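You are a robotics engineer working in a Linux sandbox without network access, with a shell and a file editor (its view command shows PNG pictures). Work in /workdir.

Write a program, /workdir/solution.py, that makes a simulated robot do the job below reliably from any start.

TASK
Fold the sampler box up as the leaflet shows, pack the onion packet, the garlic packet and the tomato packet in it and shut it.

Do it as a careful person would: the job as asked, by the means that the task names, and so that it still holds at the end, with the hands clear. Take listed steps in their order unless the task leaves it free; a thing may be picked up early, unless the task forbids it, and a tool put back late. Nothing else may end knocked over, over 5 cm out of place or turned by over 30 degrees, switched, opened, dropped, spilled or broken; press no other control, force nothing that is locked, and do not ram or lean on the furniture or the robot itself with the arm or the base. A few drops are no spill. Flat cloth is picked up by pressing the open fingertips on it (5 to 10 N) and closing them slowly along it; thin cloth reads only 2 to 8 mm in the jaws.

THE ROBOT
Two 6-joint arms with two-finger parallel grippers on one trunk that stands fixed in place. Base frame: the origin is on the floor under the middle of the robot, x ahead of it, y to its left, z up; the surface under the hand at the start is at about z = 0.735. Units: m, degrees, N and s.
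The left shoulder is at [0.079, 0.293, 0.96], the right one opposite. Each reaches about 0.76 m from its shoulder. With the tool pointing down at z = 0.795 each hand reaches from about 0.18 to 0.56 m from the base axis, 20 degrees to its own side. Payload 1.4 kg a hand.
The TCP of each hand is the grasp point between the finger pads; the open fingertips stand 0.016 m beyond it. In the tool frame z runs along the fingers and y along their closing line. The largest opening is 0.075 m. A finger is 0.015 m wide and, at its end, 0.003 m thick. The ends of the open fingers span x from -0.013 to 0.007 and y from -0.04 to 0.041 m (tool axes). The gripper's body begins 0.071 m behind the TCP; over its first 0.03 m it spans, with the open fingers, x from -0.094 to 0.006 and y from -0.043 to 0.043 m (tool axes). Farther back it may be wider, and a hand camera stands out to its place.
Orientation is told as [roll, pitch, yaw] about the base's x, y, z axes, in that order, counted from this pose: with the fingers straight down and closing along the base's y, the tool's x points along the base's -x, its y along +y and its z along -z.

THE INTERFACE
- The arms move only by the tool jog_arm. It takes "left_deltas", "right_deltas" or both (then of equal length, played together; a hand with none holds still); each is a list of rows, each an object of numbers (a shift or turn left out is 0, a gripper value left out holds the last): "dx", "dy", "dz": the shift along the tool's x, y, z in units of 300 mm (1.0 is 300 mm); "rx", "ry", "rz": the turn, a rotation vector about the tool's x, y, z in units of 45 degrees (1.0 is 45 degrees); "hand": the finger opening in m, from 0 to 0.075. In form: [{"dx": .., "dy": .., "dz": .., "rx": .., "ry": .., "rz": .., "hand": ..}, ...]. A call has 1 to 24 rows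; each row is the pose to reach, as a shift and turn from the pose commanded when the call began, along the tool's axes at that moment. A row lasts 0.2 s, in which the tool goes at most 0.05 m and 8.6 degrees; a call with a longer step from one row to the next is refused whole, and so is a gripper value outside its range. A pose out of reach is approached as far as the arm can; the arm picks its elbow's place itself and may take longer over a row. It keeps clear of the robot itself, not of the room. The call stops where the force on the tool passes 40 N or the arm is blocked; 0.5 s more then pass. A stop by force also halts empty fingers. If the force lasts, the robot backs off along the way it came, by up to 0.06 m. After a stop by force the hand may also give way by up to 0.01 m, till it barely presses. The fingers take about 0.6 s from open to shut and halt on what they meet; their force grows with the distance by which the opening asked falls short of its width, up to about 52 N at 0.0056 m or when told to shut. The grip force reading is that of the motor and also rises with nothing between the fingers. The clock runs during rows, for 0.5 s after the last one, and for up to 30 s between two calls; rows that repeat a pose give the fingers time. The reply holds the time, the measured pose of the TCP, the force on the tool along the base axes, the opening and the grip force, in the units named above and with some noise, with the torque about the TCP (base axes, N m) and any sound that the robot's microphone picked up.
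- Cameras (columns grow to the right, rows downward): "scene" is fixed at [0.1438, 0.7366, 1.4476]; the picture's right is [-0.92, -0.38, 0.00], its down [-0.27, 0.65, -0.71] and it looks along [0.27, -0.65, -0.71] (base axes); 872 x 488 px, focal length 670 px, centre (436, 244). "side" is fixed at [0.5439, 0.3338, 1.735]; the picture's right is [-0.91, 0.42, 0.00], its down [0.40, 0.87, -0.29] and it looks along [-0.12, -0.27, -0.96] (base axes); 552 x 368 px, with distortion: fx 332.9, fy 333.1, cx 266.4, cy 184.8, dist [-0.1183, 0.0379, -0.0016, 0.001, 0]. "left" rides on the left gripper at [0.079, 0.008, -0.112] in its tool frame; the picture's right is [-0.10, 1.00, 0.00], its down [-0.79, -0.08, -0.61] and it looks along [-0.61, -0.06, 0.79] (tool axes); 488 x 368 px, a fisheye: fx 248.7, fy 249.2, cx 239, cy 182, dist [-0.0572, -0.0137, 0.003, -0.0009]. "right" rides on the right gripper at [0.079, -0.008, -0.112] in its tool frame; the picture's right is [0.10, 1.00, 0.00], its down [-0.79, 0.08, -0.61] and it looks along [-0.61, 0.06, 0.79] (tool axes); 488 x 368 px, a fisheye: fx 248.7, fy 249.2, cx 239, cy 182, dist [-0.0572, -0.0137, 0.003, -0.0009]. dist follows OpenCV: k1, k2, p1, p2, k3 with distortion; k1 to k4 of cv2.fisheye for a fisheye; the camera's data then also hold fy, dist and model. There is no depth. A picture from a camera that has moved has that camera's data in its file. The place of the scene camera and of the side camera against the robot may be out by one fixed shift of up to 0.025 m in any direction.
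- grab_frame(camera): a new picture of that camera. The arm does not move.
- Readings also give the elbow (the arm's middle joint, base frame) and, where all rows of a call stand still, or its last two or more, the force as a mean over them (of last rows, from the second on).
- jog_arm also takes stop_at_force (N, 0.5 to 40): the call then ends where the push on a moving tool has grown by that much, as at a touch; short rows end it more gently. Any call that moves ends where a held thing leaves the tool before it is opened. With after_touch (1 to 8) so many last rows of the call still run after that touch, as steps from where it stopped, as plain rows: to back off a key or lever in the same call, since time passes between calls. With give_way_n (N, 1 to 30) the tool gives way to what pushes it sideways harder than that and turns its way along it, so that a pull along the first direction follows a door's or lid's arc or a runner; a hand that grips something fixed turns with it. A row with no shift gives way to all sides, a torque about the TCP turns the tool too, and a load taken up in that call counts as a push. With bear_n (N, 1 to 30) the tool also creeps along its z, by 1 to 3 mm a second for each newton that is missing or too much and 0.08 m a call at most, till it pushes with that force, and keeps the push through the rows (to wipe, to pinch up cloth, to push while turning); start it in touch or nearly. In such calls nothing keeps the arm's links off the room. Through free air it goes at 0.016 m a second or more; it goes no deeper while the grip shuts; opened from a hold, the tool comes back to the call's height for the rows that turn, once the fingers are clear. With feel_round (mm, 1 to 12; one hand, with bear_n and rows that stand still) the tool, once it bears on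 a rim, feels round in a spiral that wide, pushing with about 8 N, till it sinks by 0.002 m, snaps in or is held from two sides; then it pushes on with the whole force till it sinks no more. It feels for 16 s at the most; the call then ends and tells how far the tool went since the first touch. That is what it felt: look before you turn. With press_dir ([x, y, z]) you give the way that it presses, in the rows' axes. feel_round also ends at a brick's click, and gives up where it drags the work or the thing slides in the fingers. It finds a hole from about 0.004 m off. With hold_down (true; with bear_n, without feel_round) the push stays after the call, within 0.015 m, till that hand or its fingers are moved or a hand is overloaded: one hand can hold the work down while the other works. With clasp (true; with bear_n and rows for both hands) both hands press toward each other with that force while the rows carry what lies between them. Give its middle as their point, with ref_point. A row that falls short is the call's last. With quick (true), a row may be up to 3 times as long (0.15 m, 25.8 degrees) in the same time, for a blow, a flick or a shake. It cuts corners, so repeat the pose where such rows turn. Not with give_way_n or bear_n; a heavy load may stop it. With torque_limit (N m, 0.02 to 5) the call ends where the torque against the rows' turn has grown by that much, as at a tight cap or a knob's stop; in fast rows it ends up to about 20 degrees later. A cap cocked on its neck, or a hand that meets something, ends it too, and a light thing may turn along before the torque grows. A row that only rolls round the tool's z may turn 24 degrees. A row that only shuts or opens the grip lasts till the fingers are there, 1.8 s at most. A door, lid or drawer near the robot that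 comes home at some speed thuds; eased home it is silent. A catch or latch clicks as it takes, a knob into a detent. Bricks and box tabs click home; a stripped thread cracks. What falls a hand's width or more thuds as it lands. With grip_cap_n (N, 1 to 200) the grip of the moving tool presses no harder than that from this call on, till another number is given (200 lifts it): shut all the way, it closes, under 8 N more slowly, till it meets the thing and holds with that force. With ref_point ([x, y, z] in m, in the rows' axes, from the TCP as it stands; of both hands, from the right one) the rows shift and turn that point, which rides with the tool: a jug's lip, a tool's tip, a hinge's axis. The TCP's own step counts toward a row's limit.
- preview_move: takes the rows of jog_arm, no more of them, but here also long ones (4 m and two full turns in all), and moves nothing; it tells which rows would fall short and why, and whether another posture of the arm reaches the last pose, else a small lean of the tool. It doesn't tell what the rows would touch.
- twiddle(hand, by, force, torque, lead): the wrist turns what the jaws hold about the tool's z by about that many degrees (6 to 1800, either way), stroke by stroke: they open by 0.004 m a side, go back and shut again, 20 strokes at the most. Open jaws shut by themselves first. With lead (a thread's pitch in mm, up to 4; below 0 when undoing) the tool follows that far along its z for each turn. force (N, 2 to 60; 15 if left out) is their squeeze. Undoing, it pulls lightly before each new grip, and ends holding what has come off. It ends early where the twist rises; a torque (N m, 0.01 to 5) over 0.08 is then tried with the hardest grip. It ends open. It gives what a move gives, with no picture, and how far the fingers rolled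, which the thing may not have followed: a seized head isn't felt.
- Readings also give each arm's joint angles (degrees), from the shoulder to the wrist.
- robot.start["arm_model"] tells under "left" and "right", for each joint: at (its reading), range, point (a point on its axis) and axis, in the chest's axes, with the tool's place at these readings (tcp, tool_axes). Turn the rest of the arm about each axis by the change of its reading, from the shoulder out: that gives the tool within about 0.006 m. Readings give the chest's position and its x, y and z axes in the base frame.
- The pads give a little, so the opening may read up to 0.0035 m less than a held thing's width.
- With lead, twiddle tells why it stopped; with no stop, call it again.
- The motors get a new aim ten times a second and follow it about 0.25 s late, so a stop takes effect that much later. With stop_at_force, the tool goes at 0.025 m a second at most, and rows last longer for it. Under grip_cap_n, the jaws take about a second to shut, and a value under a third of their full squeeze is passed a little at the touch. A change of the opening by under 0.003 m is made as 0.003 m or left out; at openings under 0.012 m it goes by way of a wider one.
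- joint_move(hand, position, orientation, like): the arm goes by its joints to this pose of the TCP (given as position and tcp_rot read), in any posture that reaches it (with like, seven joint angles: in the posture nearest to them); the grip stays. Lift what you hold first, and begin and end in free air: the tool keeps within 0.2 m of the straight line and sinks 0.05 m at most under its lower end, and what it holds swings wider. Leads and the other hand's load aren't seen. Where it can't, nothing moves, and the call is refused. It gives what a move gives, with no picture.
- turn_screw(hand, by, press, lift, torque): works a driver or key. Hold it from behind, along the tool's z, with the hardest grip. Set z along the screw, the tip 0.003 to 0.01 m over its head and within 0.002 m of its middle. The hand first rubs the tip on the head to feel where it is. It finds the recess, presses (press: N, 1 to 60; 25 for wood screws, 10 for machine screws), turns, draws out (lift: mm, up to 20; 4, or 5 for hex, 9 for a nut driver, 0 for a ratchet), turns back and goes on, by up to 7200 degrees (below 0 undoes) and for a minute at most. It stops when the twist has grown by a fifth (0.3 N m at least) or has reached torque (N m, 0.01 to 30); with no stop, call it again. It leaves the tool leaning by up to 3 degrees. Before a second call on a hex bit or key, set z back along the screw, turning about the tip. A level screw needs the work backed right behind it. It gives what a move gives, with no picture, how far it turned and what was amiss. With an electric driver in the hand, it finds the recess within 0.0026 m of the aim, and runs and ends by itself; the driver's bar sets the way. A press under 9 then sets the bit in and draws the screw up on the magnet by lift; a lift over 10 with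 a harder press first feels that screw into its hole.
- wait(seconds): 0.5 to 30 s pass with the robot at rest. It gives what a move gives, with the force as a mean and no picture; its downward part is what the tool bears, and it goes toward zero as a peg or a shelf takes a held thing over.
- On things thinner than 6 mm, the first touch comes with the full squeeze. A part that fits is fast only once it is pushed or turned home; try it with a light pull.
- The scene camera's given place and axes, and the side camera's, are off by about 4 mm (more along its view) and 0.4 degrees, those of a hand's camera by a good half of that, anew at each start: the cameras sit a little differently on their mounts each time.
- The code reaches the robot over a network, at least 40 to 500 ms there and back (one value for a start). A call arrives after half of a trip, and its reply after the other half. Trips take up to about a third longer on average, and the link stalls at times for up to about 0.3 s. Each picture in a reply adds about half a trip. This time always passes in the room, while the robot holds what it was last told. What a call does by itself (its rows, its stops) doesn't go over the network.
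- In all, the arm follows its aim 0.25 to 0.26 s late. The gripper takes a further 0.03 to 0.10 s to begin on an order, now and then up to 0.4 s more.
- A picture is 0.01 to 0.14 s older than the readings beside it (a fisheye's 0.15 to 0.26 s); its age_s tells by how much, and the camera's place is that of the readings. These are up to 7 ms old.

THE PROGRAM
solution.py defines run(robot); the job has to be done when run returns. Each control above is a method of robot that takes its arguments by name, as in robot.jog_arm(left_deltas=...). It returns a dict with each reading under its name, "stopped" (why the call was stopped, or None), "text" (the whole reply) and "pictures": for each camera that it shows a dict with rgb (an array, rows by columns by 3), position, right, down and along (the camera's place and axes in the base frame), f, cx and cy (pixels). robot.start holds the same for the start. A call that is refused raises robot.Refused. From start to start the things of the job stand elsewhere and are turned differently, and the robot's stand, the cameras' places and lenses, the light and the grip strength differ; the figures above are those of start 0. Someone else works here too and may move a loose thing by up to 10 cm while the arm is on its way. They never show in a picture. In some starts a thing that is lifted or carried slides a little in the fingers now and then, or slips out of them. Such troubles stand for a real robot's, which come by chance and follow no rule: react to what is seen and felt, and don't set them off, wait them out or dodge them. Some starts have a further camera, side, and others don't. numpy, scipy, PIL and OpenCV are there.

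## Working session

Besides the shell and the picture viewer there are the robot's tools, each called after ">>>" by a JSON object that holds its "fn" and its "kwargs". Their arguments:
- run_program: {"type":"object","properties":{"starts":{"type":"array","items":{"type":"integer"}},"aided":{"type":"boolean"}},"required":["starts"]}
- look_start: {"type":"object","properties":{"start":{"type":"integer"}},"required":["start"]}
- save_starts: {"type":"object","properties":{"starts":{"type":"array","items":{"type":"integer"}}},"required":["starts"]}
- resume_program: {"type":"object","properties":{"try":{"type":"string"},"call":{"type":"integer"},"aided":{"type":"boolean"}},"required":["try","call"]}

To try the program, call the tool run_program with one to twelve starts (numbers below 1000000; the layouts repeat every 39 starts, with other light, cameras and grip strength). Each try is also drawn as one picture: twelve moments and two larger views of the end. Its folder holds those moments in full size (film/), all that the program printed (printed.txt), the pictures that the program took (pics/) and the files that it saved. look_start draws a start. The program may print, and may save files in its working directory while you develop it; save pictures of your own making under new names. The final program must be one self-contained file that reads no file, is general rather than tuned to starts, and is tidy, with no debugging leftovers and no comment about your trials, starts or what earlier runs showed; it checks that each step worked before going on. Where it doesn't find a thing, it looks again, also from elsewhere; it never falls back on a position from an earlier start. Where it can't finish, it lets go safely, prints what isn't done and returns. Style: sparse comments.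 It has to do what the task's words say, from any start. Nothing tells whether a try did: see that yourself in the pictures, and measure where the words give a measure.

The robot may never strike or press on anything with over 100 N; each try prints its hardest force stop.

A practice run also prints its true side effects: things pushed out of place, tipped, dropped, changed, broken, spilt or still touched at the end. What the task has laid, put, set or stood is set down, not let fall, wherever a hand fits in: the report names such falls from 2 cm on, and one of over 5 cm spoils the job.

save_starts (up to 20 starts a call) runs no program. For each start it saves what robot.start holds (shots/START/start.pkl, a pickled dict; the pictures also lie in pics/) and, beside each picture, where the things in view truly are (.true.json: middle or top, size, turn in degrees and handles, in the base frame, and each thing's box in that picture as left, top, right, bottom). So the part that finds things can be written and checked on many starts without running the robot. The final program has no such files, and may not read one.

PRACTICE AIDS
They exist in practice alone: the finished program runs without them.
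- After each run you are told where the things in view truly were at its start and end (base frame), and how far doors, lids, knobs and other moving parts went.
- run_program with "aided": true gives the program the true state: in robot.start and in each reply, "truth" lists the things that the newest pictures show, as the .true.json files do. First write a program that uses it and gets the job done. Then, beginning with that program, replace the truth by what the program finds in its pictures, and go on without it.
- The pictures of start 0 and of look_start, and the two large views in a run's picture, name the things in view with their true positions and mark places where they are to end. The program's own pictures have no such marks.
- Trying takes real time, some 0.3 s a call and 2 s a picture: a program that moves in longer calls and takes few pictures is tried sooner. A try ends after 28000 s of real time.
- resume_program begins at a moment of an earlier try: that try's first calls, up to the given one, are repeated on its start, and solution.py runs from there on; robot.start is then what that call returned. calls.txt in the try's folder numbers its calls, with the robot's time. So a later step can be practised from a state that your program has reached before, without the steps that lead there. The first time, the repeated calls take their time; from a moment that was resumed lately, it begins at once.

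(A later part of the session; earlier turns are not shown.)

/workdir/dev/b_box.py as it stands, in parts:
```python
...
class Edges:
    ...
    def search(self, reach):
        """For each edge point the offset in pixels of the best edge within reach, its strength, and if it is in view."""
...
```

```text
truly, at the start (base frame, m): sampler box middle [0.348, 0.194, 0.736], turned -11.0 degrees; onion packet middle [0.515, -0.013, 0.751], turned -111.0 degrees; sampler box inside top [0.348, 0.195, 0.738], turned -11.0 degrees; garlic packet middle [0.488, -0.097, 0.751], turned -108.0 degrees; tomato packet middle [0.461, -0.18, 0.751], turned -105.0 degrees; sampler box back wall middle [0.365, 0.285, 0.736], turned to -0.0 degrees (shut 90.0, open 0.0); sampler box left side middle [0.23, 0.217, 0.736], turned to 0.0 degrees (shut 90.0, open 0.0); sampler box front wall middle [0.33, 0.102, 0.736], turned to -0.0 degrees (shut 90.0, open 0.0); sampler box left back ear middle [0.247, 0.307, 0.736], turned to 0.0 degrees (shut 90.0, open 0.0); sampler box right side middle [0.466, 0.171, 0.736], turned to 0.0 degrees (shut 90.0, open 0.0); sampler box wall top middle [0.325, 0.076, 0.736], turned to -0.0 degrees (shut 90.0, open 0.0); sampler box left front ear middle [0.212, 0.123, 0.736], turned to -0.0 degrees (shut 90.0, open 0.0); sampler box right back ear middle [0.483, 0.261, 0.736], turned to 0.0 degrees (shut 90.0, open 0.0); sampler box lid middle [0.382, 0.37, 0.736], turned to -0.0 degrees (shut 90.0, open 0.0); sampler box inner wall middle [0.32, 0.05, 0.736], turned to 0.0 degrees (shut 90.0, open 0.0); sampler box right front ear middle [0.447, 0.077, 0.736], turned to -0.0 degrees (shut 90.0, open 0.0)
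truly, at the end (base frame, m): sampler box inside top [0.307, 0.075, 0.738], turned -3.0 degrees; sampler box back wall middle [0.311, 0.144, 0.76], turned to 87.5 degrees (shut 90.0, open 0.0); sampler box left back ear middle [0.241, 0.143, 0.76], turned to 89.5 degrees (shut 90.0, open 0.0); sampler box lid middle [0.308, 0.081, 0.78], turned to 95.2 degrees (shut 90.0, open 0.0); sampler box left lid wing middle [0.215, 0.084, 0.763], turned to 87.8 degrees (shut 90.0, open 0.0); sampler box left side middle [0.211, 0.079, 0.76], turned to 89.7 degrees (shut 90.0, open 0.0); sampler box right side middle [0.404, 0.068, 0.76], turned to 89.9 degrees (shut 90.0, open 0.0); sampler box wall top middle [0.304, 0.008, 0.784], turned to 90.3 degrees (shut 90.0, open 0.0); sampler box lid flap middle [0.304, 0.016, 0.758], turned to 84.4 degrees (shut 90.0, open 0.0); sampler box inner wall middle [0.304, 0.011, 0.76], turned to 88.8 degrees (shut 90.0, open 0.0); sampler box front wall middle [0.304, 0.004, 0.76], turned to 89.4 degrees (shut 90.0, open 0.0); packet tray middle [0.488, -0.097, 0.74], turned 162.0 degrees
truly, parts that move: sampler box back wall turns from 90 (shut) to 0 (open) degrees: -0 at the start, -4.3 to 90.6 on the way, 87.5 at the end; sampler box left side turns from 90 (shut) to 0 (open) degrees: 0 at the start, 0 to 144.6 on the way, 89.7 at the end; sampler box front wall turns from 90 (shut) to 0 (open) degrees: -0 at the start, -3.7 to 92.6 on the way, 89.4 at the end; sampler box left back ear turns from 90 (shut) to 0 (open) degrees: 0 at the start, -18.3 to 166.8 on the way, 89.5 at the end; sampler box right side turns from 90 (shut) to 0 (open) degrees: 0 at the start, 0 to 142.5 on the way, 89.9 at the end; sampler box wall top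 turns from 90 (shut) to 0 (open) degrees: -0 at the start, -0.4 to 112.7 on the way, 90.3 at the end; sampler box left front ear turns from 90 (shut) to 0 (open) degrees: -0 at the start, -18 to 123.6 on the way, 89.6 at the end; sampler box right back ear turns from 90 (shut) to 0 (open) degrees: 0 at the start, -13.4 to 167.1 on the way, 89.4 at the end
The box is folded, packed and shut.

start 199: the program ran to its end; ended at 1679 s after 1080 calls; force stops 0; side effects: none; picture: runs/097_start199/film.png
truly, at the start (base frame, m): sampler box middle [0.376, 0.166, 0.736], turned -103.0 degrees; onion packet middle [0.359, -0.12, 0.751], turned -35.0 degrees; sampler box inside top [0.378, 0.166, 0.738], turned -103.0 degrees; garlic packet middle [0.433, -0.167, 0.751], turned -32.0 degrees; tomato packet middle [0.508, -0.213, 0.751], turned -29.0 degrees; sampler box right front ear middle [0.257, 0.07, 0.736], turned to -0.0 degrees (shut 90.0, open 0.0); sampler box wall top middle [0.259, 0.193, 0.736], turned to -0.0 degrees (shut 90.0, open 0.0); sampler box front wall middle [0.286, 0.187, 0.736], turned to -0.0 degrees (shut 90.0, open 0.0); sampler box inner wall middle [0.234, 0.199, 0.736], turned to -0.0 degrees (shut 90.0, open 0.0); sampler box right side middle [0.349, 0.049, 0.736], turned to 0.0 degrees (shut 90.0, open 0.0); sampler box right back ear middle [0.439, 0.029, 0.736], turned to 0.0 degrees (shut 90.0, open 0.0); sampler box left front ear middle [0.31, 0.304, 0.736], turned to -0.0 degrees (shut 90.0, open 0.0); sampler box back wall middle [0.467, 0.146, 0.736], turned to -0.0 degrees (shut 90.0, open 0.0); sampler box left side middle [0.403, 0.284, 0.736], turned to 0.0 degrees (shut 90.0, open 0.0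); sampler box left back ear middle [0.493, 0.263, 0.736], turned to 0.0 degrees (shut 90.0, open 0.0); sampler box right lid wing middle [0.53, 0.019, 0.736], turned to 0.0 degrees (shut 90.0, open 0.0)
truly, at the end (base frame, m): sampler box inside top [0.377, 0.077, 0.738], turned -1.0 degrees; sampler box back wall middle [0.378, 0.146, 0.76], turned to 87.5 degrees (shut 90.0, open 0.0); packet tray middle [0.433, -0.167, 0.74], turned -122.0 degrees; sampler box lid middle [0.377, 0.083, 0.78], turned to 95.4 degrees (shut 90.0, open 0.0); sampler box left lid wing middle [0.287, 0.082, 0.763], turned to 96.2 degrees (shut 90.0, open 0.0); sampler box left side middle [0.281, 0.077, 0.76], turned to 90.5 degrees (shut 90.0, open 0.0); sampler box right side middle [0.474, 0.074, 0.76], turned to 89.7 degrees (shut 90.0, open 0.0); sampler box wall top middle [0.376, 0.01, 0.784], turned to 90.1 degrees (shut 90.0, open 0.0); sampler box inner wall middle [0.376, 0.013, 0.76], turned to 89.1 degrees (shut 90.0, open 0.0); sampler box front wall middle [0.376, 0.006, 0.76], turned to 89.4 degrees (shut 90.0, open 0.0)
truly, parts that move: sampler box right front ear turns from 90 (shut) to 0 (open) degrees: -0 at the start, -8.3 to 123.5 on the way, 89.6 at the end; sampler box wall top turns from 90 (shut) to 0 (open) degrees: -0 at the start, -0.2 to 100.3 on the way, 90.1 at the end; sampler box front wall turns from 90 (shut) to 0 (open) degrees: -0 at the start, -0.2 to 92.3 on the way, 89.4 at the end; sampler box inner wall turns from 90 (shut) to 0 (open) degrees: -0 at the start, -4 to 110.5 on the way, 89.1 at the end; sampler box right side turns from 90 (shut) to 0 (open) degrees: 0 at the start, 0 to 140.2 on the way, 89.7 at the end; sampler box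 right back ear turns from 90 (shut) to 0 (open) degrees: 0 at the start, -8.6 to 167.7 on the way, 89.4 at the end; sampler box left front ear turns from 90 (shut) to 0 (open) degrees: -0 at the start, -7.6 to 125 on the way, 89.6 at the end; sampler box back wall turns from 90 (shut) to 0 (open) degrees: -0 at the start, -1 to 90.7 on the way, 87.5 at the end
The box is folded, packed and shut.

start 202: the program ran to its end; ended at 2033 s after 1331 calls; force stops 2, the hardest at 47 N; side effects: none; picture: runs/097_start202/film.png
truly, at the start (base frame, m): sampler box middle [0.417, 0.075, 0.736], turned -94.0 degrees; onion packet middle [0.438, -0.274, 0.751], turned 18.0 degrees; sampler box inside top [0.419, 0.075, 0.738], turned -94.0 degrees; garlic packet middle [0.52, -0.243, 0.751], turned 21.0 degrees; tomato packet middle [0.602, -0.212, 0.751], turned 24.0 degrees; sampler box inner wall middle [0.271, 0.086, 0.736], turned to 0.0 degrees (shut 90.0, open 0.0); sampler box wall top middle [0.298, 0.084, 0.736], turned to -0.0 degrees (shut 90.0, open 0.0); sampler box right front ear middle [0.314, -0.038, 0.736], turned to -0.0 degrees (shut 90.0, open 0.0); sampler box front wall middle [0.325, 0.082, 0.736], turned to -0.0 degrees (shut 90.0, open 0.0); sampler box right side middle [0.408, -0.045, 0.736], turned to 0.0 degrees (shut 90.0, open 0.0); sampler box left front ear middle [0.331, 0.202, 0.736], turned to -0.0 degrees (shut 90.0, open 0.0); packet tray middle [0.52, -0.243, 0.74], turned -69.0 degrees; sampler box left side middle [0.426, 0.195, 0.736], turned to 0.0 degrees (shut 90.0, open 0.0); sampler box right back ear middle [0.5, -0.051, 0.736], turned to 0.0 degrees (shut 90.0, open 0.0); sampler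 box back wall middle [0.51, 0.068, 0.736], turned to -0.0 degrees (shut 90.0, open 0.0); sampler box left back ear middle [0.518, 0.188, 0.736], turned to 0.0 degrees (shut 90.0, open 0.0)
truly, at the end (base frame, m): sampler box middle [0.334, 0.033, 0.736], turned 162.0 degrees; sampler box inside top [0.333, 0.031, 0.738], turned 162.0 degrees; sampler box wall top middle [0.354, 0.096, 0.784], turned to 87.2 degrees (shut 90.0, open 0.0); sampler box front wall middle [0.355, 0.099, 0.76], turned to 89.4 degrees (shut 90.0, open 0.0); packet tray middle [0.52, -0.243, 0.74], turned -69.0 degrees; sampler box inner wall middle [0.353, 0.092, 0.761], turned to 91.9 degrees (shut 90.0, open 0.0); sampler box lid flap middle [0.351, 0.088, 0.758], turned to 84.2 degrees (shut 90.0, open 0.0); sampler box right side middle [0.242, 0.062, 0.76], turned to 89.7 degrees (shut 90.0, open 0.0); sampler box right lid wing middle [0.245, 0.056, 0.762], turned to 90.2 degrees (shut 90.0, open 0.0); sampler box back wall middle [0.312, -0.034, 0.76], turned to 87.5 degrees (shut 90.0, open 0.0); sampler box lid middle [0.332, 0.026, 0.78], turned to 95.4 degrees (shut 90.0, open 0.0); sampler box left side middle [0.425, 0.003, 0.76], turned to 90.8 degrees (shut 90.0, open 0.0)
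truly, parts that move: sampler box inner wall turns from 90 (shut) to 0 (open) degrees: 0 at the start, -1.2 to 132.3 on the way, 91.9 at the end; sampler box wall top turns from 90 (shut) to 0 (open) degrees: -0 at the start, -0.6 to 89.2 on the way, 87.2 at the end; sampler box right front ear turns from 90 (shut) to 0 (open) degrees: -0 at the start, -6.7 to 122.6 on the way, 89.6 at the end; sampler box front wall turns from 90 (shut) to 0 (open) degrees: -0 at the start, -0.4 to 95.4 on the way, 89.4 at the end; sampler box right side turns from 90 (shut) to 0 (open) degrees: 0 at the start, 0 to 139.3 on the way, 89.7 at the end; sampler box left front ear turns from 90 (shut) to 0 (open) degrees: -0 at the start, -8.2 to 124.9 on the way, 89.6 at the end; sampler box left side turns from 90 (shut) to 0 (open) degrees: 0 at the start, 0 to 140.1 on the way, 90.8 at the end; sampler box right back ear turns from 90 (shut) to 0 (open) degrees: 0 at the start, -6.8 to 159.7 on the way, 89.5 at the end
The box is folded, packed and shut.

start 205: the program ran to its end; ended at 1897 s after 1186 calls; force stops 1, the hardest at 40 N; side effects: none; picture: runs/097_start205/film.png
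truly, at the start (base frame, m): sampler box middle [0.534, 0.25, 0.736], turned 38.0 degrees; onion packet middle [0.376, -0.172, 0.751], turned 27.0 degrees; sampler box inside top [0.533, 0.251, 0.738], turned 38.0 degrees; garlic packet middle [0.452, -0.127, 0.751], turned 30.0 degrees; tomato packet middle [0.528, -0.083, 0.751], turned 33.0 degrees; packet tray middle [0.452, -0.127, 0.74], turned -60.0 degrees; sampler box left back ear middle [0.383, 0.248, 0.736], turned to 0.0 degrees (shut 90.0, open 0.0); sampler box left side middle [0.44, 0.175, 0.736], turned to 0.0 degrees (shut 90.0, open 0.0); sampler box left lid wing middle [0.335, 0.325, 0.736], turned to 0.0 degrees (shut 90.0, open 0.0); sampler box left front ear middle [0.499, 0.101, 0.736], turned to -0.0 degrees (shut 90.0, open 0.0); sampler box back wall middle [0.477, 0.323, 0.736], turned to -0.0 degrees (shut 90.0, open 0.0); sampler box lid middle [0.422, 0.391, 0.736], turned to -0.0 degrees (shut 90.0, open 0.0); sampler box lid flap middle [0.371, 0.456, 0.736], turned to 0.0 degrees (shut 90.0, open 0.0); sampler box front wall middle [0.592, 0.177, 0.736], turned to -0.0 degrees (shut 90.0, open 0.0); sampler box wall top middle [0.609, 0.156, 0.736], turned to -0.0 degrees (shut 90.0, open 0.0); sampler box inner wall middle [0.625, 0.136, 0.736], turned to 0.0 degrees (shut 90.0, open 0.0)
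truly, at the end (base frame, m): sampler box middle [0.343, 0.095, 0.736], turned -16.0 degrees; sampler box inside top [0.343, 0.097, 0.738], turned -16.0 degrees; sampler box back wall middle [0.363, 0.163, 0.76], turned to 87.5 degrees (shut 90.0, open 0.0); sampler box left lid wing middle [0.256, 0.126, 0.763], turned to 88.8 degrees (shut 90.0, open 0.0); sampler box left side middle [0.25, 0.123, 0.76], turned to 89.7 degrees (shut 90.0, open 0.0); sampler box lid middle [0.345, 0.102, 0.781], turned to 95.1 degrees (shut 90.0, open 0.0); packet tray middle [0.452, -0.127, 0.74], turned -60.0 degrees; sampler box wall top middle [0.324, 0.032, 0.783], turned to 91.8 degrees (shut 90.0, open 0.0); sampler box inner wall middle [0.325, 0.036, 0.76], turned to 87.4 degrees (shut 90.0, open 0.0); sampler box right side middle [0.435, 0.068, 0.76], turned to 89.7 degrees (shut 90.0, open 0.0); sampler box front wall middle [0.323, 0.029, 0.76], turned to 89.4 degrees (shut 90.0, open 0.0)
truly, parts that move: sampler box left back ear turns from 90 (shut) to 0 (open) degrees: 0 at the start, -8.1 to 167.6 on the way, 89.6 at the end; sampler box left side turns from 90 (shut) to 0 (open) degrees: 0 at the start, 0 to 140 on the way, 89.7 at the end; sampler box left lid wing turns from 90 (shut) to 0 (open) degrees: 0 at the start, 0 to 156.4 on the way, 88.8 at the end; sampler box left front ear turns from 90 (shut) to 0 (open) degrees: -0 at the start, -7.8 to 125.8 on the way, 89.6 at the end; sampler box back wall turns from 90 (shut) to 0 (open) degrees: -0 at the start, -1.7 to 90.6 on the way, 87.5 at the end; sampler box lid turns from 90 (shut) to 0 (open) degrees: -0 at the start, -0.8 to 95.1 on the way, 95.1 at the end; sampler box lid flap turns from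 90 (shut) to 0 (open) degrees: 0 at the start, 0 to 113.3 on the way, 84.5 at the end; sampler box front wall turns from 90 (shut) to 0 (open) degrees: -0 at the start, -1.4 to 93.2 on the way, 89.4 at the end
The box is folded, packed and shut.

start 208: the program ran to its end; ended at 2057 s after 1145 calls; force stops 0; side effects: none; picture: runs/097_start208/film.png
truly, at the start (base frame, m): sampler box middle [0.424, 0.087, 0.736], turned 21.0 degrees; onion packet middle [0.509, -0.307, 0.751], turned 50.0 degrees; sampler box inside top [0.423, 0.089, 0.738], turned 21.0 degrees; garlic packet middle [0.562, -0.237, 0.751], turned 53.0 degrees; tomato packet middle [0.615, -0.166, 0.751], turned 56.0 degrees; sampler box left side middle [0.312, 0.044, 0.736], turned to 0.0 degrees (shut 90.0, open 0.0); sampler box left back ear middle [0.279, 0.13, 0.736], turned to 0.0 degrees (shut 90.0, open 0.0); sampler box left front ear middle [0.346, -0.045, 0.736], turned to -0.0 degrees (shut 90.0, open 0.0); sampler box left lid wing middle [0.255, 0.218, 0.736], turned to 0.0 degrees (shut 90.0, open 0.0); sampler box back wall middle [0.39, 0.174, 0.736], turned to -0.0 degrees (shut 90.0, open 0.0); sampler box front wall middle [0.457, 0.0, 0.736], turned to -0.0 degrees (shut 90.0, open 0.0); sampler box wall top middle [0.467, -0.025, 0.736], turned to -0.0 degrees (shut 90.0, open 0.0); sampler box lid middle [0.359, 0.255, 0.736], turned to -0.0 degrees (shut 90.0, open 0.0); sampler box inner wall middle [0.476, -0.049, 0.736], turned to -0.0 degrees (shut 90.0, open 0.0); packet tray middle [0.562, -0.237, 0.74], turned -37.0 degrees; sampler box right side middle [0.536, 0.13, 0.736], turned to 0.0 degrees (shut 90.0, open 0.0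)
truly, at the end (base frame, m): sampler box inside top [0.411, -0.005, 0.738], turned 1.0 degrees; sampler box wall top middle [0.412, -0.073, 0.784], turned to 89.7 degrees (shut 90.0, open 0.0); sampler box front wall middle [0.412, -0.077, 0.76], turned to 89.4 degrees (shut 90.0, open 0.0); sampler box inner wall middle [0.412, -0.069, 0.76], turned to 89.4 degrees (shut 90.0, open 0.0); sampler box back wall middle [0.41, 0.063, 0.76], turned to 87.6 degrees (shut 90.0, open 0.0); sampler box lid flap middle [0.412, -0.065, 0.758], turned to 84.3 degrees (shut 90.0, open 0.0); packet tray middle [0.562, -0.237, 0.74], turned -37.0 degrees; sampler box left side middle [0.314, -0.008, 0.76], turned to 89.8 degrees (shut 90.0, open 0.0); sampler box left lid wing middle [0.319, -0.003, 0.762], turned to 90.0 degrees (shut 90.0, open 0.0); sampler box lid middle [0.411, 0.0, 0.78], turned to 95.3 degrees (shut 90.0, open 0.0); sampler box right side middle [0.508, -0.006, 0.76], turned to 89.8 degrees (shut 90.0, open 0.0)
truly, parts that move: sampler box left side turns from 90 (shut) to 0 (open) degrees: 0 at the start, 0 to 137 on the way, 89.8 at the end; sampler box left back ear turns from 90 (shut) to 0 (open) degrees: 0 at the start, -3.3 to 171.6 on the way, 90.5 at the end; sampler box left front ear turns from 90 (shut) to 0 (open) degrees: -0 at the start, -3.2 to 124.2 on the way, 89.6 at the end; sampler box left lid wing turns from 90 (shut) to 0 (open) degrees: 0 at the start, 0 to 160.3 on the way, 90 at the end; sampler box back wall turns from 90 (shut) to 0 (open) degrees: -0 at the start, -3.4 to 90.7 on the way, 87.6 at the end; sampler box front wall turns from 90 (shut) to 0 (open) degrees: -0 at the start, -2.3 to 92.5 on the way, 89.4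 at the end; sampler box wall top turns from 90 (shut) to 0 (open) degrees: -0 at the start, -0 to 109.4 on the way, 89.7 at the end; sampler box lid turns from 90 (shut) to 0 (open) degrees: -0 at the start, -0.7 to 95.3 on the way, 95.3 at the end
The box is folded, packed and shut.

start 217: the program ran to its end; ended at 2413 s after 1670 calls; force stops 2, the hardest at 44 N; side effects: none; picture: runs/097_start217/film.png
truly, at the start (base frame, m): sampler box middle [0.524, 0.219, 0.736], turned -37.0 degrees; onion packet middle [0.43, -0.214, 0.751], turned 82.0 degrees; sampler box inside top [0.525, 0.221, 0.738], turned -37.0 degrees; garlic packet middle [0.438, -0.126, 0.751], turned 85.0 degrees; tomato packet middle [0.446, -0.039, 0.751], turned 88.0 degrees; sampler box left front ear middle [0.371, 0.215, 0.736], turned to -0.0 degrees (shut 90.0, open 0.0); sampler box wall top middle [0.453, 0.123, 0.736], turned to -0.0 degrees (shut 90.0, open 0.0); sampler box inner wall middle [0.437, 0.102, 0.736], turned to 0.0 degrees (shut 90.0, open 0.0); sampler box front wall middle [0.469, 0.145, 0.736], turned to -0.0 degrees (shut 90.0, open 0.0); sampler box left side middle [0.428, 0.291, 0.736], turned to 0.0 degrees (shut 90.0, open 0.0); sampler box left back ear middle [0.483, 0.365, 0.736], turned to 0.0 degrees (shut 90.0, open 0.0); sampler box right front ear middle [0.564, 0.072, 0.736], turned to -0.0 degrees (shut 90.0, open 0.0); sampler box back wall middle [0.58, 0.294, 0.736], turned to -0.0 degrees (shut 90.0, open 0.0); sampler box right side middle [0.621, 0.148, 0.736], turned to 0.0 degrees (shut 90.0, open 0.0); sampler box left lid wing middle [0.545, 0.432, 0.736], turned to 0.0 degrees (shut 90.0,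 open 0.0); packet tray middle [0.438, -0.126, 0.74], turned -5.0 degrees
truly, at the end (base frame, m): sampler box middle [0.463, 0.118, 0.736], turned 6.0 degrees; sampler box inside top [0.463, 0.12, 0.738], turned 6.0 degrees; sampler box back wall middle [0.455, 0.188, 0.76], turned to 87.5 degrees (shut 90.0, open 0.0); sampler box left lid wing middle [0.371, 0.113, 0.762], turned to 90.0 degrees (shut 90.0, open 0.0); sampler box left side middle [0.367, 0.108, 0.76], turned to 89.9 degrees (shut 90.0, open 0.0); sampler box lid middle [0.462, 0.125, 0.78], turned to 95.4 degrees (shut 90.0, open 0.0); packet tray middle [0.438, -0.126, 0.74], turned -5.0 degrees; sampler box wall top middle [0.47, 0.053, 0.784], turned to 87.4 degrees (shut 90.0, open 0.0); sampler box lid flap middle [0.469, 0.061, 0.758], turned to 84.2 degrees (shut 90.0, open 0.0); sampler box inner wall middle [0.47, 0.057, 0.761], turned to 91.8 degrees (shut 90.0, open 0.0); sampler box front wall middle [0.471, 0.05, 0.76], turned to 89.4 degrees (shut 90.0, open 0.0); sampler box right side middle [0.559, 0.129, 0.76], turned to 89.8 degrees (shut 90.0, open 0.0)
truly, parts that move: sampler box left front ear turns from 90 (shut) to 0 (open) degrees: -0 at the start, -20.1 to 123.9 on the way, 89.6 at the end; sampler box wall top turns from 90 (shut) to 0 (open) degrees: -0 at the start, -0.3 to 109.2 on the way, 87.4 at the end; sampler box inner wall turns from 90 (shut) to 0 (open) degrees: 0 at the start, -7 to 110 on the way, 91.8 at the end; sampler box front wall turns from 90 (shut) to 0 (open) degrees: -0 at the start, -0.2 to 95 on the way, 89.4 at the end; sampler box left side turns from 90 (shut) to 0 (open) degrees: 0 at the start, 0 to 145.4 on the way, 89.9 at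 the end; sampler box left back ear turns from 90 (shut) to 0 (open) degrees: 0 at the start, -20.4 to 158.4 on the way, 89.4 at the end; sampler box right front ear turns from 90 (shut) to 0 (open) degrees: -0 at the start, -6 to 124.4 on the way, 89.6 at the end; sampler box back wall turns from 90 (shut) to 0 (open) degrees: -0 at the start, -1.2 to 90.6 on the way, 87.5 at the end
The box is folded, packed and shut.
```

```bash
cd /workdir; ls runs/097_start190 runs/097_start190/film; cat dev/mont.py; for d in runs/097_*; do echo $d $(tail -n 2 $d/printed.txt); done
```

```text
runs/097_start190:
calls.txt
film
film.png
pics
printed.txt
solution.py

runs/097_start190/film:
00_0s.png
01_612s.png
02_868s.png
03_1100s.png
04_1264s.png
05_1370s.png
06_1439s.png
07_1558s.png
08_1609s.png
09_1703s.png
10_1728s.png
11_1787s.png
import sys,cv2,numpy as np,glob
# usage: mont.py cols scale files...
cols=int(sys.argv[1]);s=float(sys.argv[2]);ims=[cv2.imread(f) for f in sys.argv[3:]]
H=int(368*s);ims=[cv2.resize(i,(int(i.shape[1]*H/i.shape[0]),H),interpolation=cv2.INTER_AREA if H<i.shape[0] else cv2.INTER_CUBIC) for i in ims]
for i,f in zip(ims,sys.argv[3:]): cv2.putText(i,f.split('/')[-1][:-4],(4,14),0,.5,(0,255,255),1)
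rows=[np.hstack(ims[i:i+cols]) for i in range(0,len(ims),cols)];W=max(r.shape[1] for r in rows)
cv2.imwrite('/workdir/pics/r.png',np.vstack([np.pad(r,((0,0),(0,W-r.shape[1]),(0,0))) for r in rows]))
runs/097_start190 The box is folded, packed and shut.
runs/097_start191 The box is folded, packed and shut.
runs/097_start192 The box is folded, packed and shut.
runs/097_start194 The box is folded, packed and shut.
runs/097_start196 The box is folded, packed and shut.
runs/097_start199 The box is folded, packed and shut.
runs/097_start202 The box is folded, packed and shut.
runs/097_start205 The box is folded, packed and shut.
runs/097_start208 The box is folded, packed and shut.
runs/097_start213 The box is folded, packed and shut.
runs/097_start217 The box is folded, packed and shut.
runs/097_start223 The box is folded, packed and shut.
```

View /workdir/runs/097_start190/film.png

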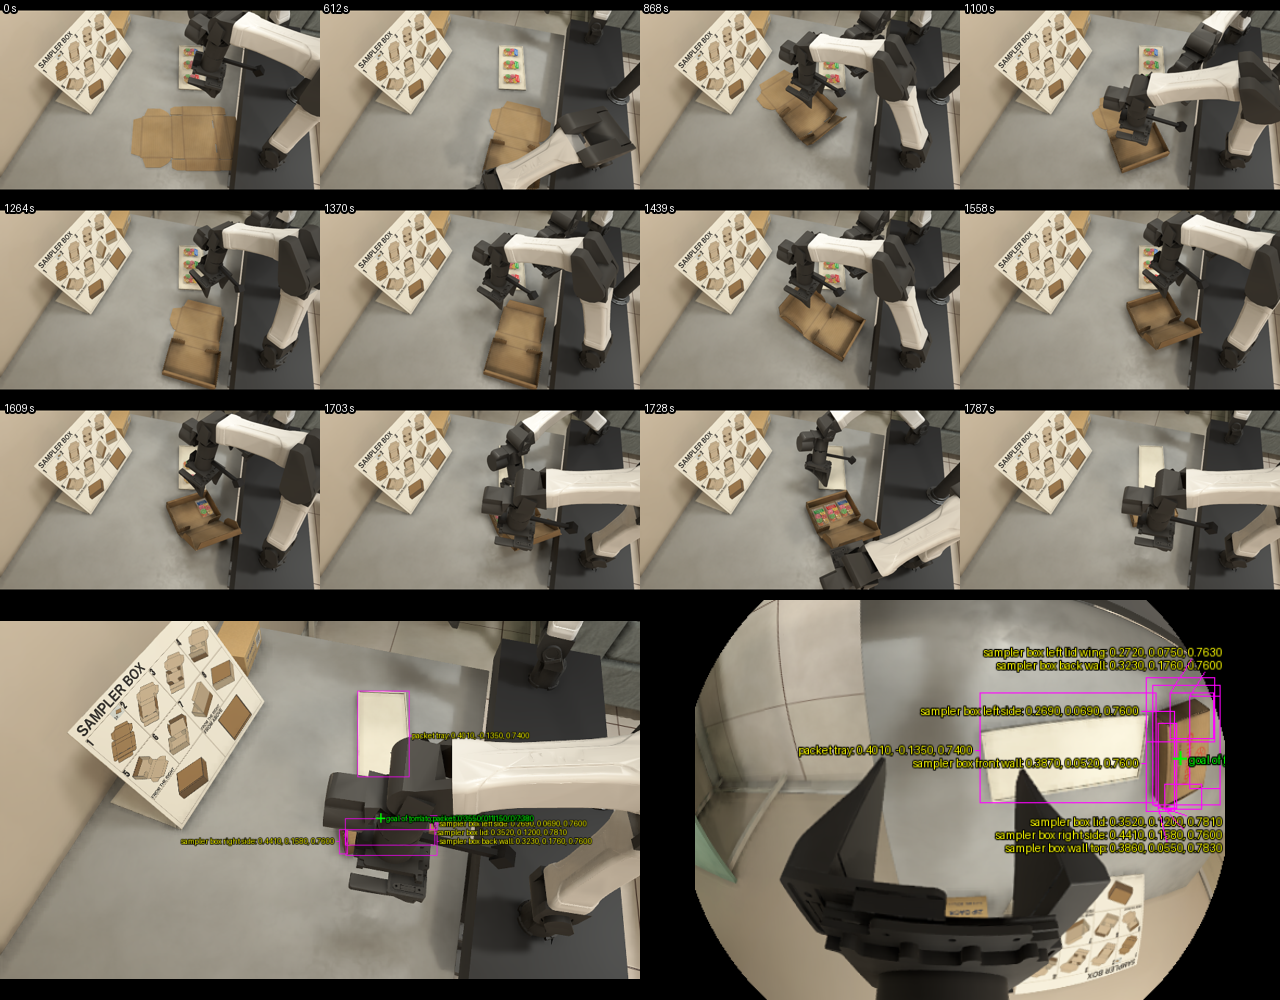

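```bash
cd /workdir; ls runs/097_start190/pics | tail -n 30; ls runs/097_start190/pics | wc -l; tail -n 5 runs/097_start190/calls.txt | cut -c1-200
```

```text
964_right.json
964_right.png
967_left.json
967_left.png
968_right.json
968_right.png
969_scene.json
969_scene.png
970_side.json
970_side.png
973_left.json
973_left.png
974_scene.json
974_scene.png
983_left.json
983_left.png
984_right.json
984_right.png
987_left.json
987_left.png
988_right.json
988_right.png
989_scene.json
989_scene.png
990_side.json
990_side.png
993_left.json
993_left.png
994_scene.json
994_scene.png
978
1329 1779.9 s grab_frame
1330 1780.0 s grab_frame
1331 1780.1 s grab_frame
1332 1782.6 s preview_move
1333 1786.6 s jog_arm
```

```bash
cd /workdir; cat > dev/fin.py <<'EOF'
import sys,glob,cv2,numpy as np,os,re
run=sys.argv[1]
def num(f): return int(os.path.basename(f).split('_')[0])
def colour(im):
    h=cv2.cvtColor(im,cv2.COLOR_BGR2HSV)
    return ((h[...,1]>120)&(h[...,2]>70)&((h[...,0]<5)|(h[...,0]>35))).sum()
tiles=[]
for d in sorted(glob.glob('/workdir/runs/%s_start*'%run)):
    hands=sorted([f for f in glob.glob(d+'/pics/*.png') if re.search('_(left|right).png',f)],key=num)
    last=hands[-2:]
    cand=hands[-16:-4]
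    # the latest pictures in which coloured packets show
    sc=[colour(cv2.imread(f)) for f in cand]
    ok=[f for f,s in zip(cand,sc) if s>0.55*max(sc)]
    for f in (ok[-1],last[0] if len(sys.argv)<3 else last[1]):
        im=cv2.imread(f); im=cv2.resize(im,(400,302),interpolation=cv2.INTER_AREA)
        cv2.putText(im,d.split('start')[1]+' '+os.path.basename(f)[:-4],(4,16),0,.55,(0,255,255),2)
        tiles.append(im)
while len(tiles)%4: tiles.append(tiles[0]*0)
cv2.imwrite('/workdir/pics/r.png',np.vstack([np.hstack(tiles[i:i+4]) for i in range(0,len(tiles),4)]))
EOF
python3 dev/fin.py 097
```

```text
(no output)
```

View /workdir/pics/r.png

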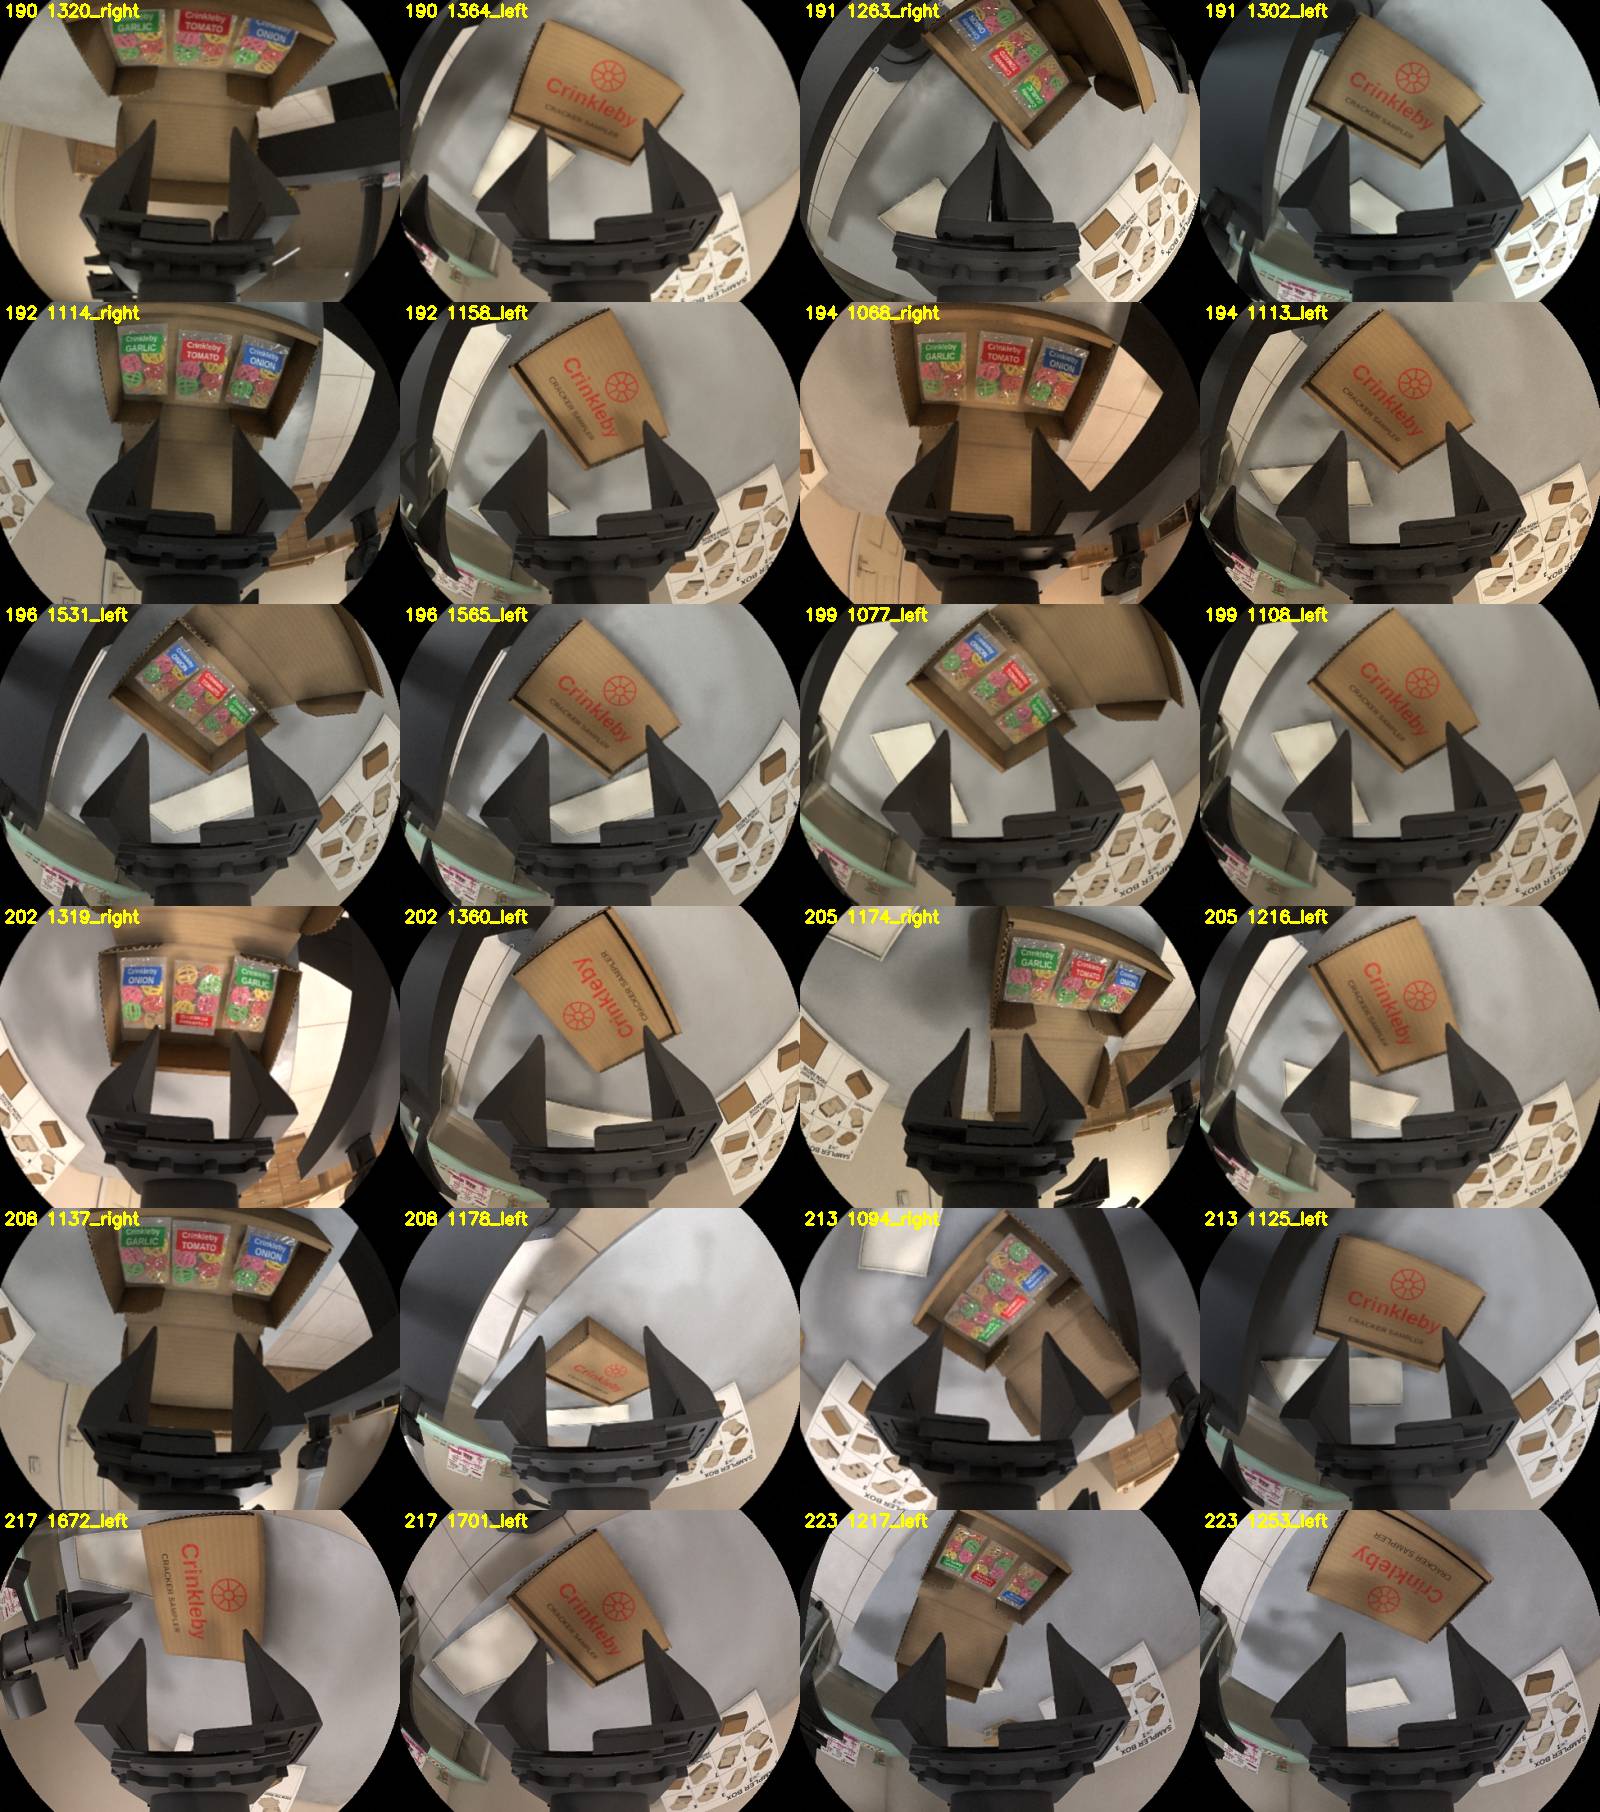

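```bash
cd /workdir; f=$(ls runs/097_start217/pics/*.png | grep -E '_(left|right)' | awk -F/ '{print $NF}' | sort -n | tail -n 32 | head -n 28 | sed 's#^#runs/097_start217/pics/#'); python3 dev/mont.py 6 0.55 $f; grep -n -i -E "stop|force" runs/097_start217/calls.txt | head
```

```text
(no output)
```

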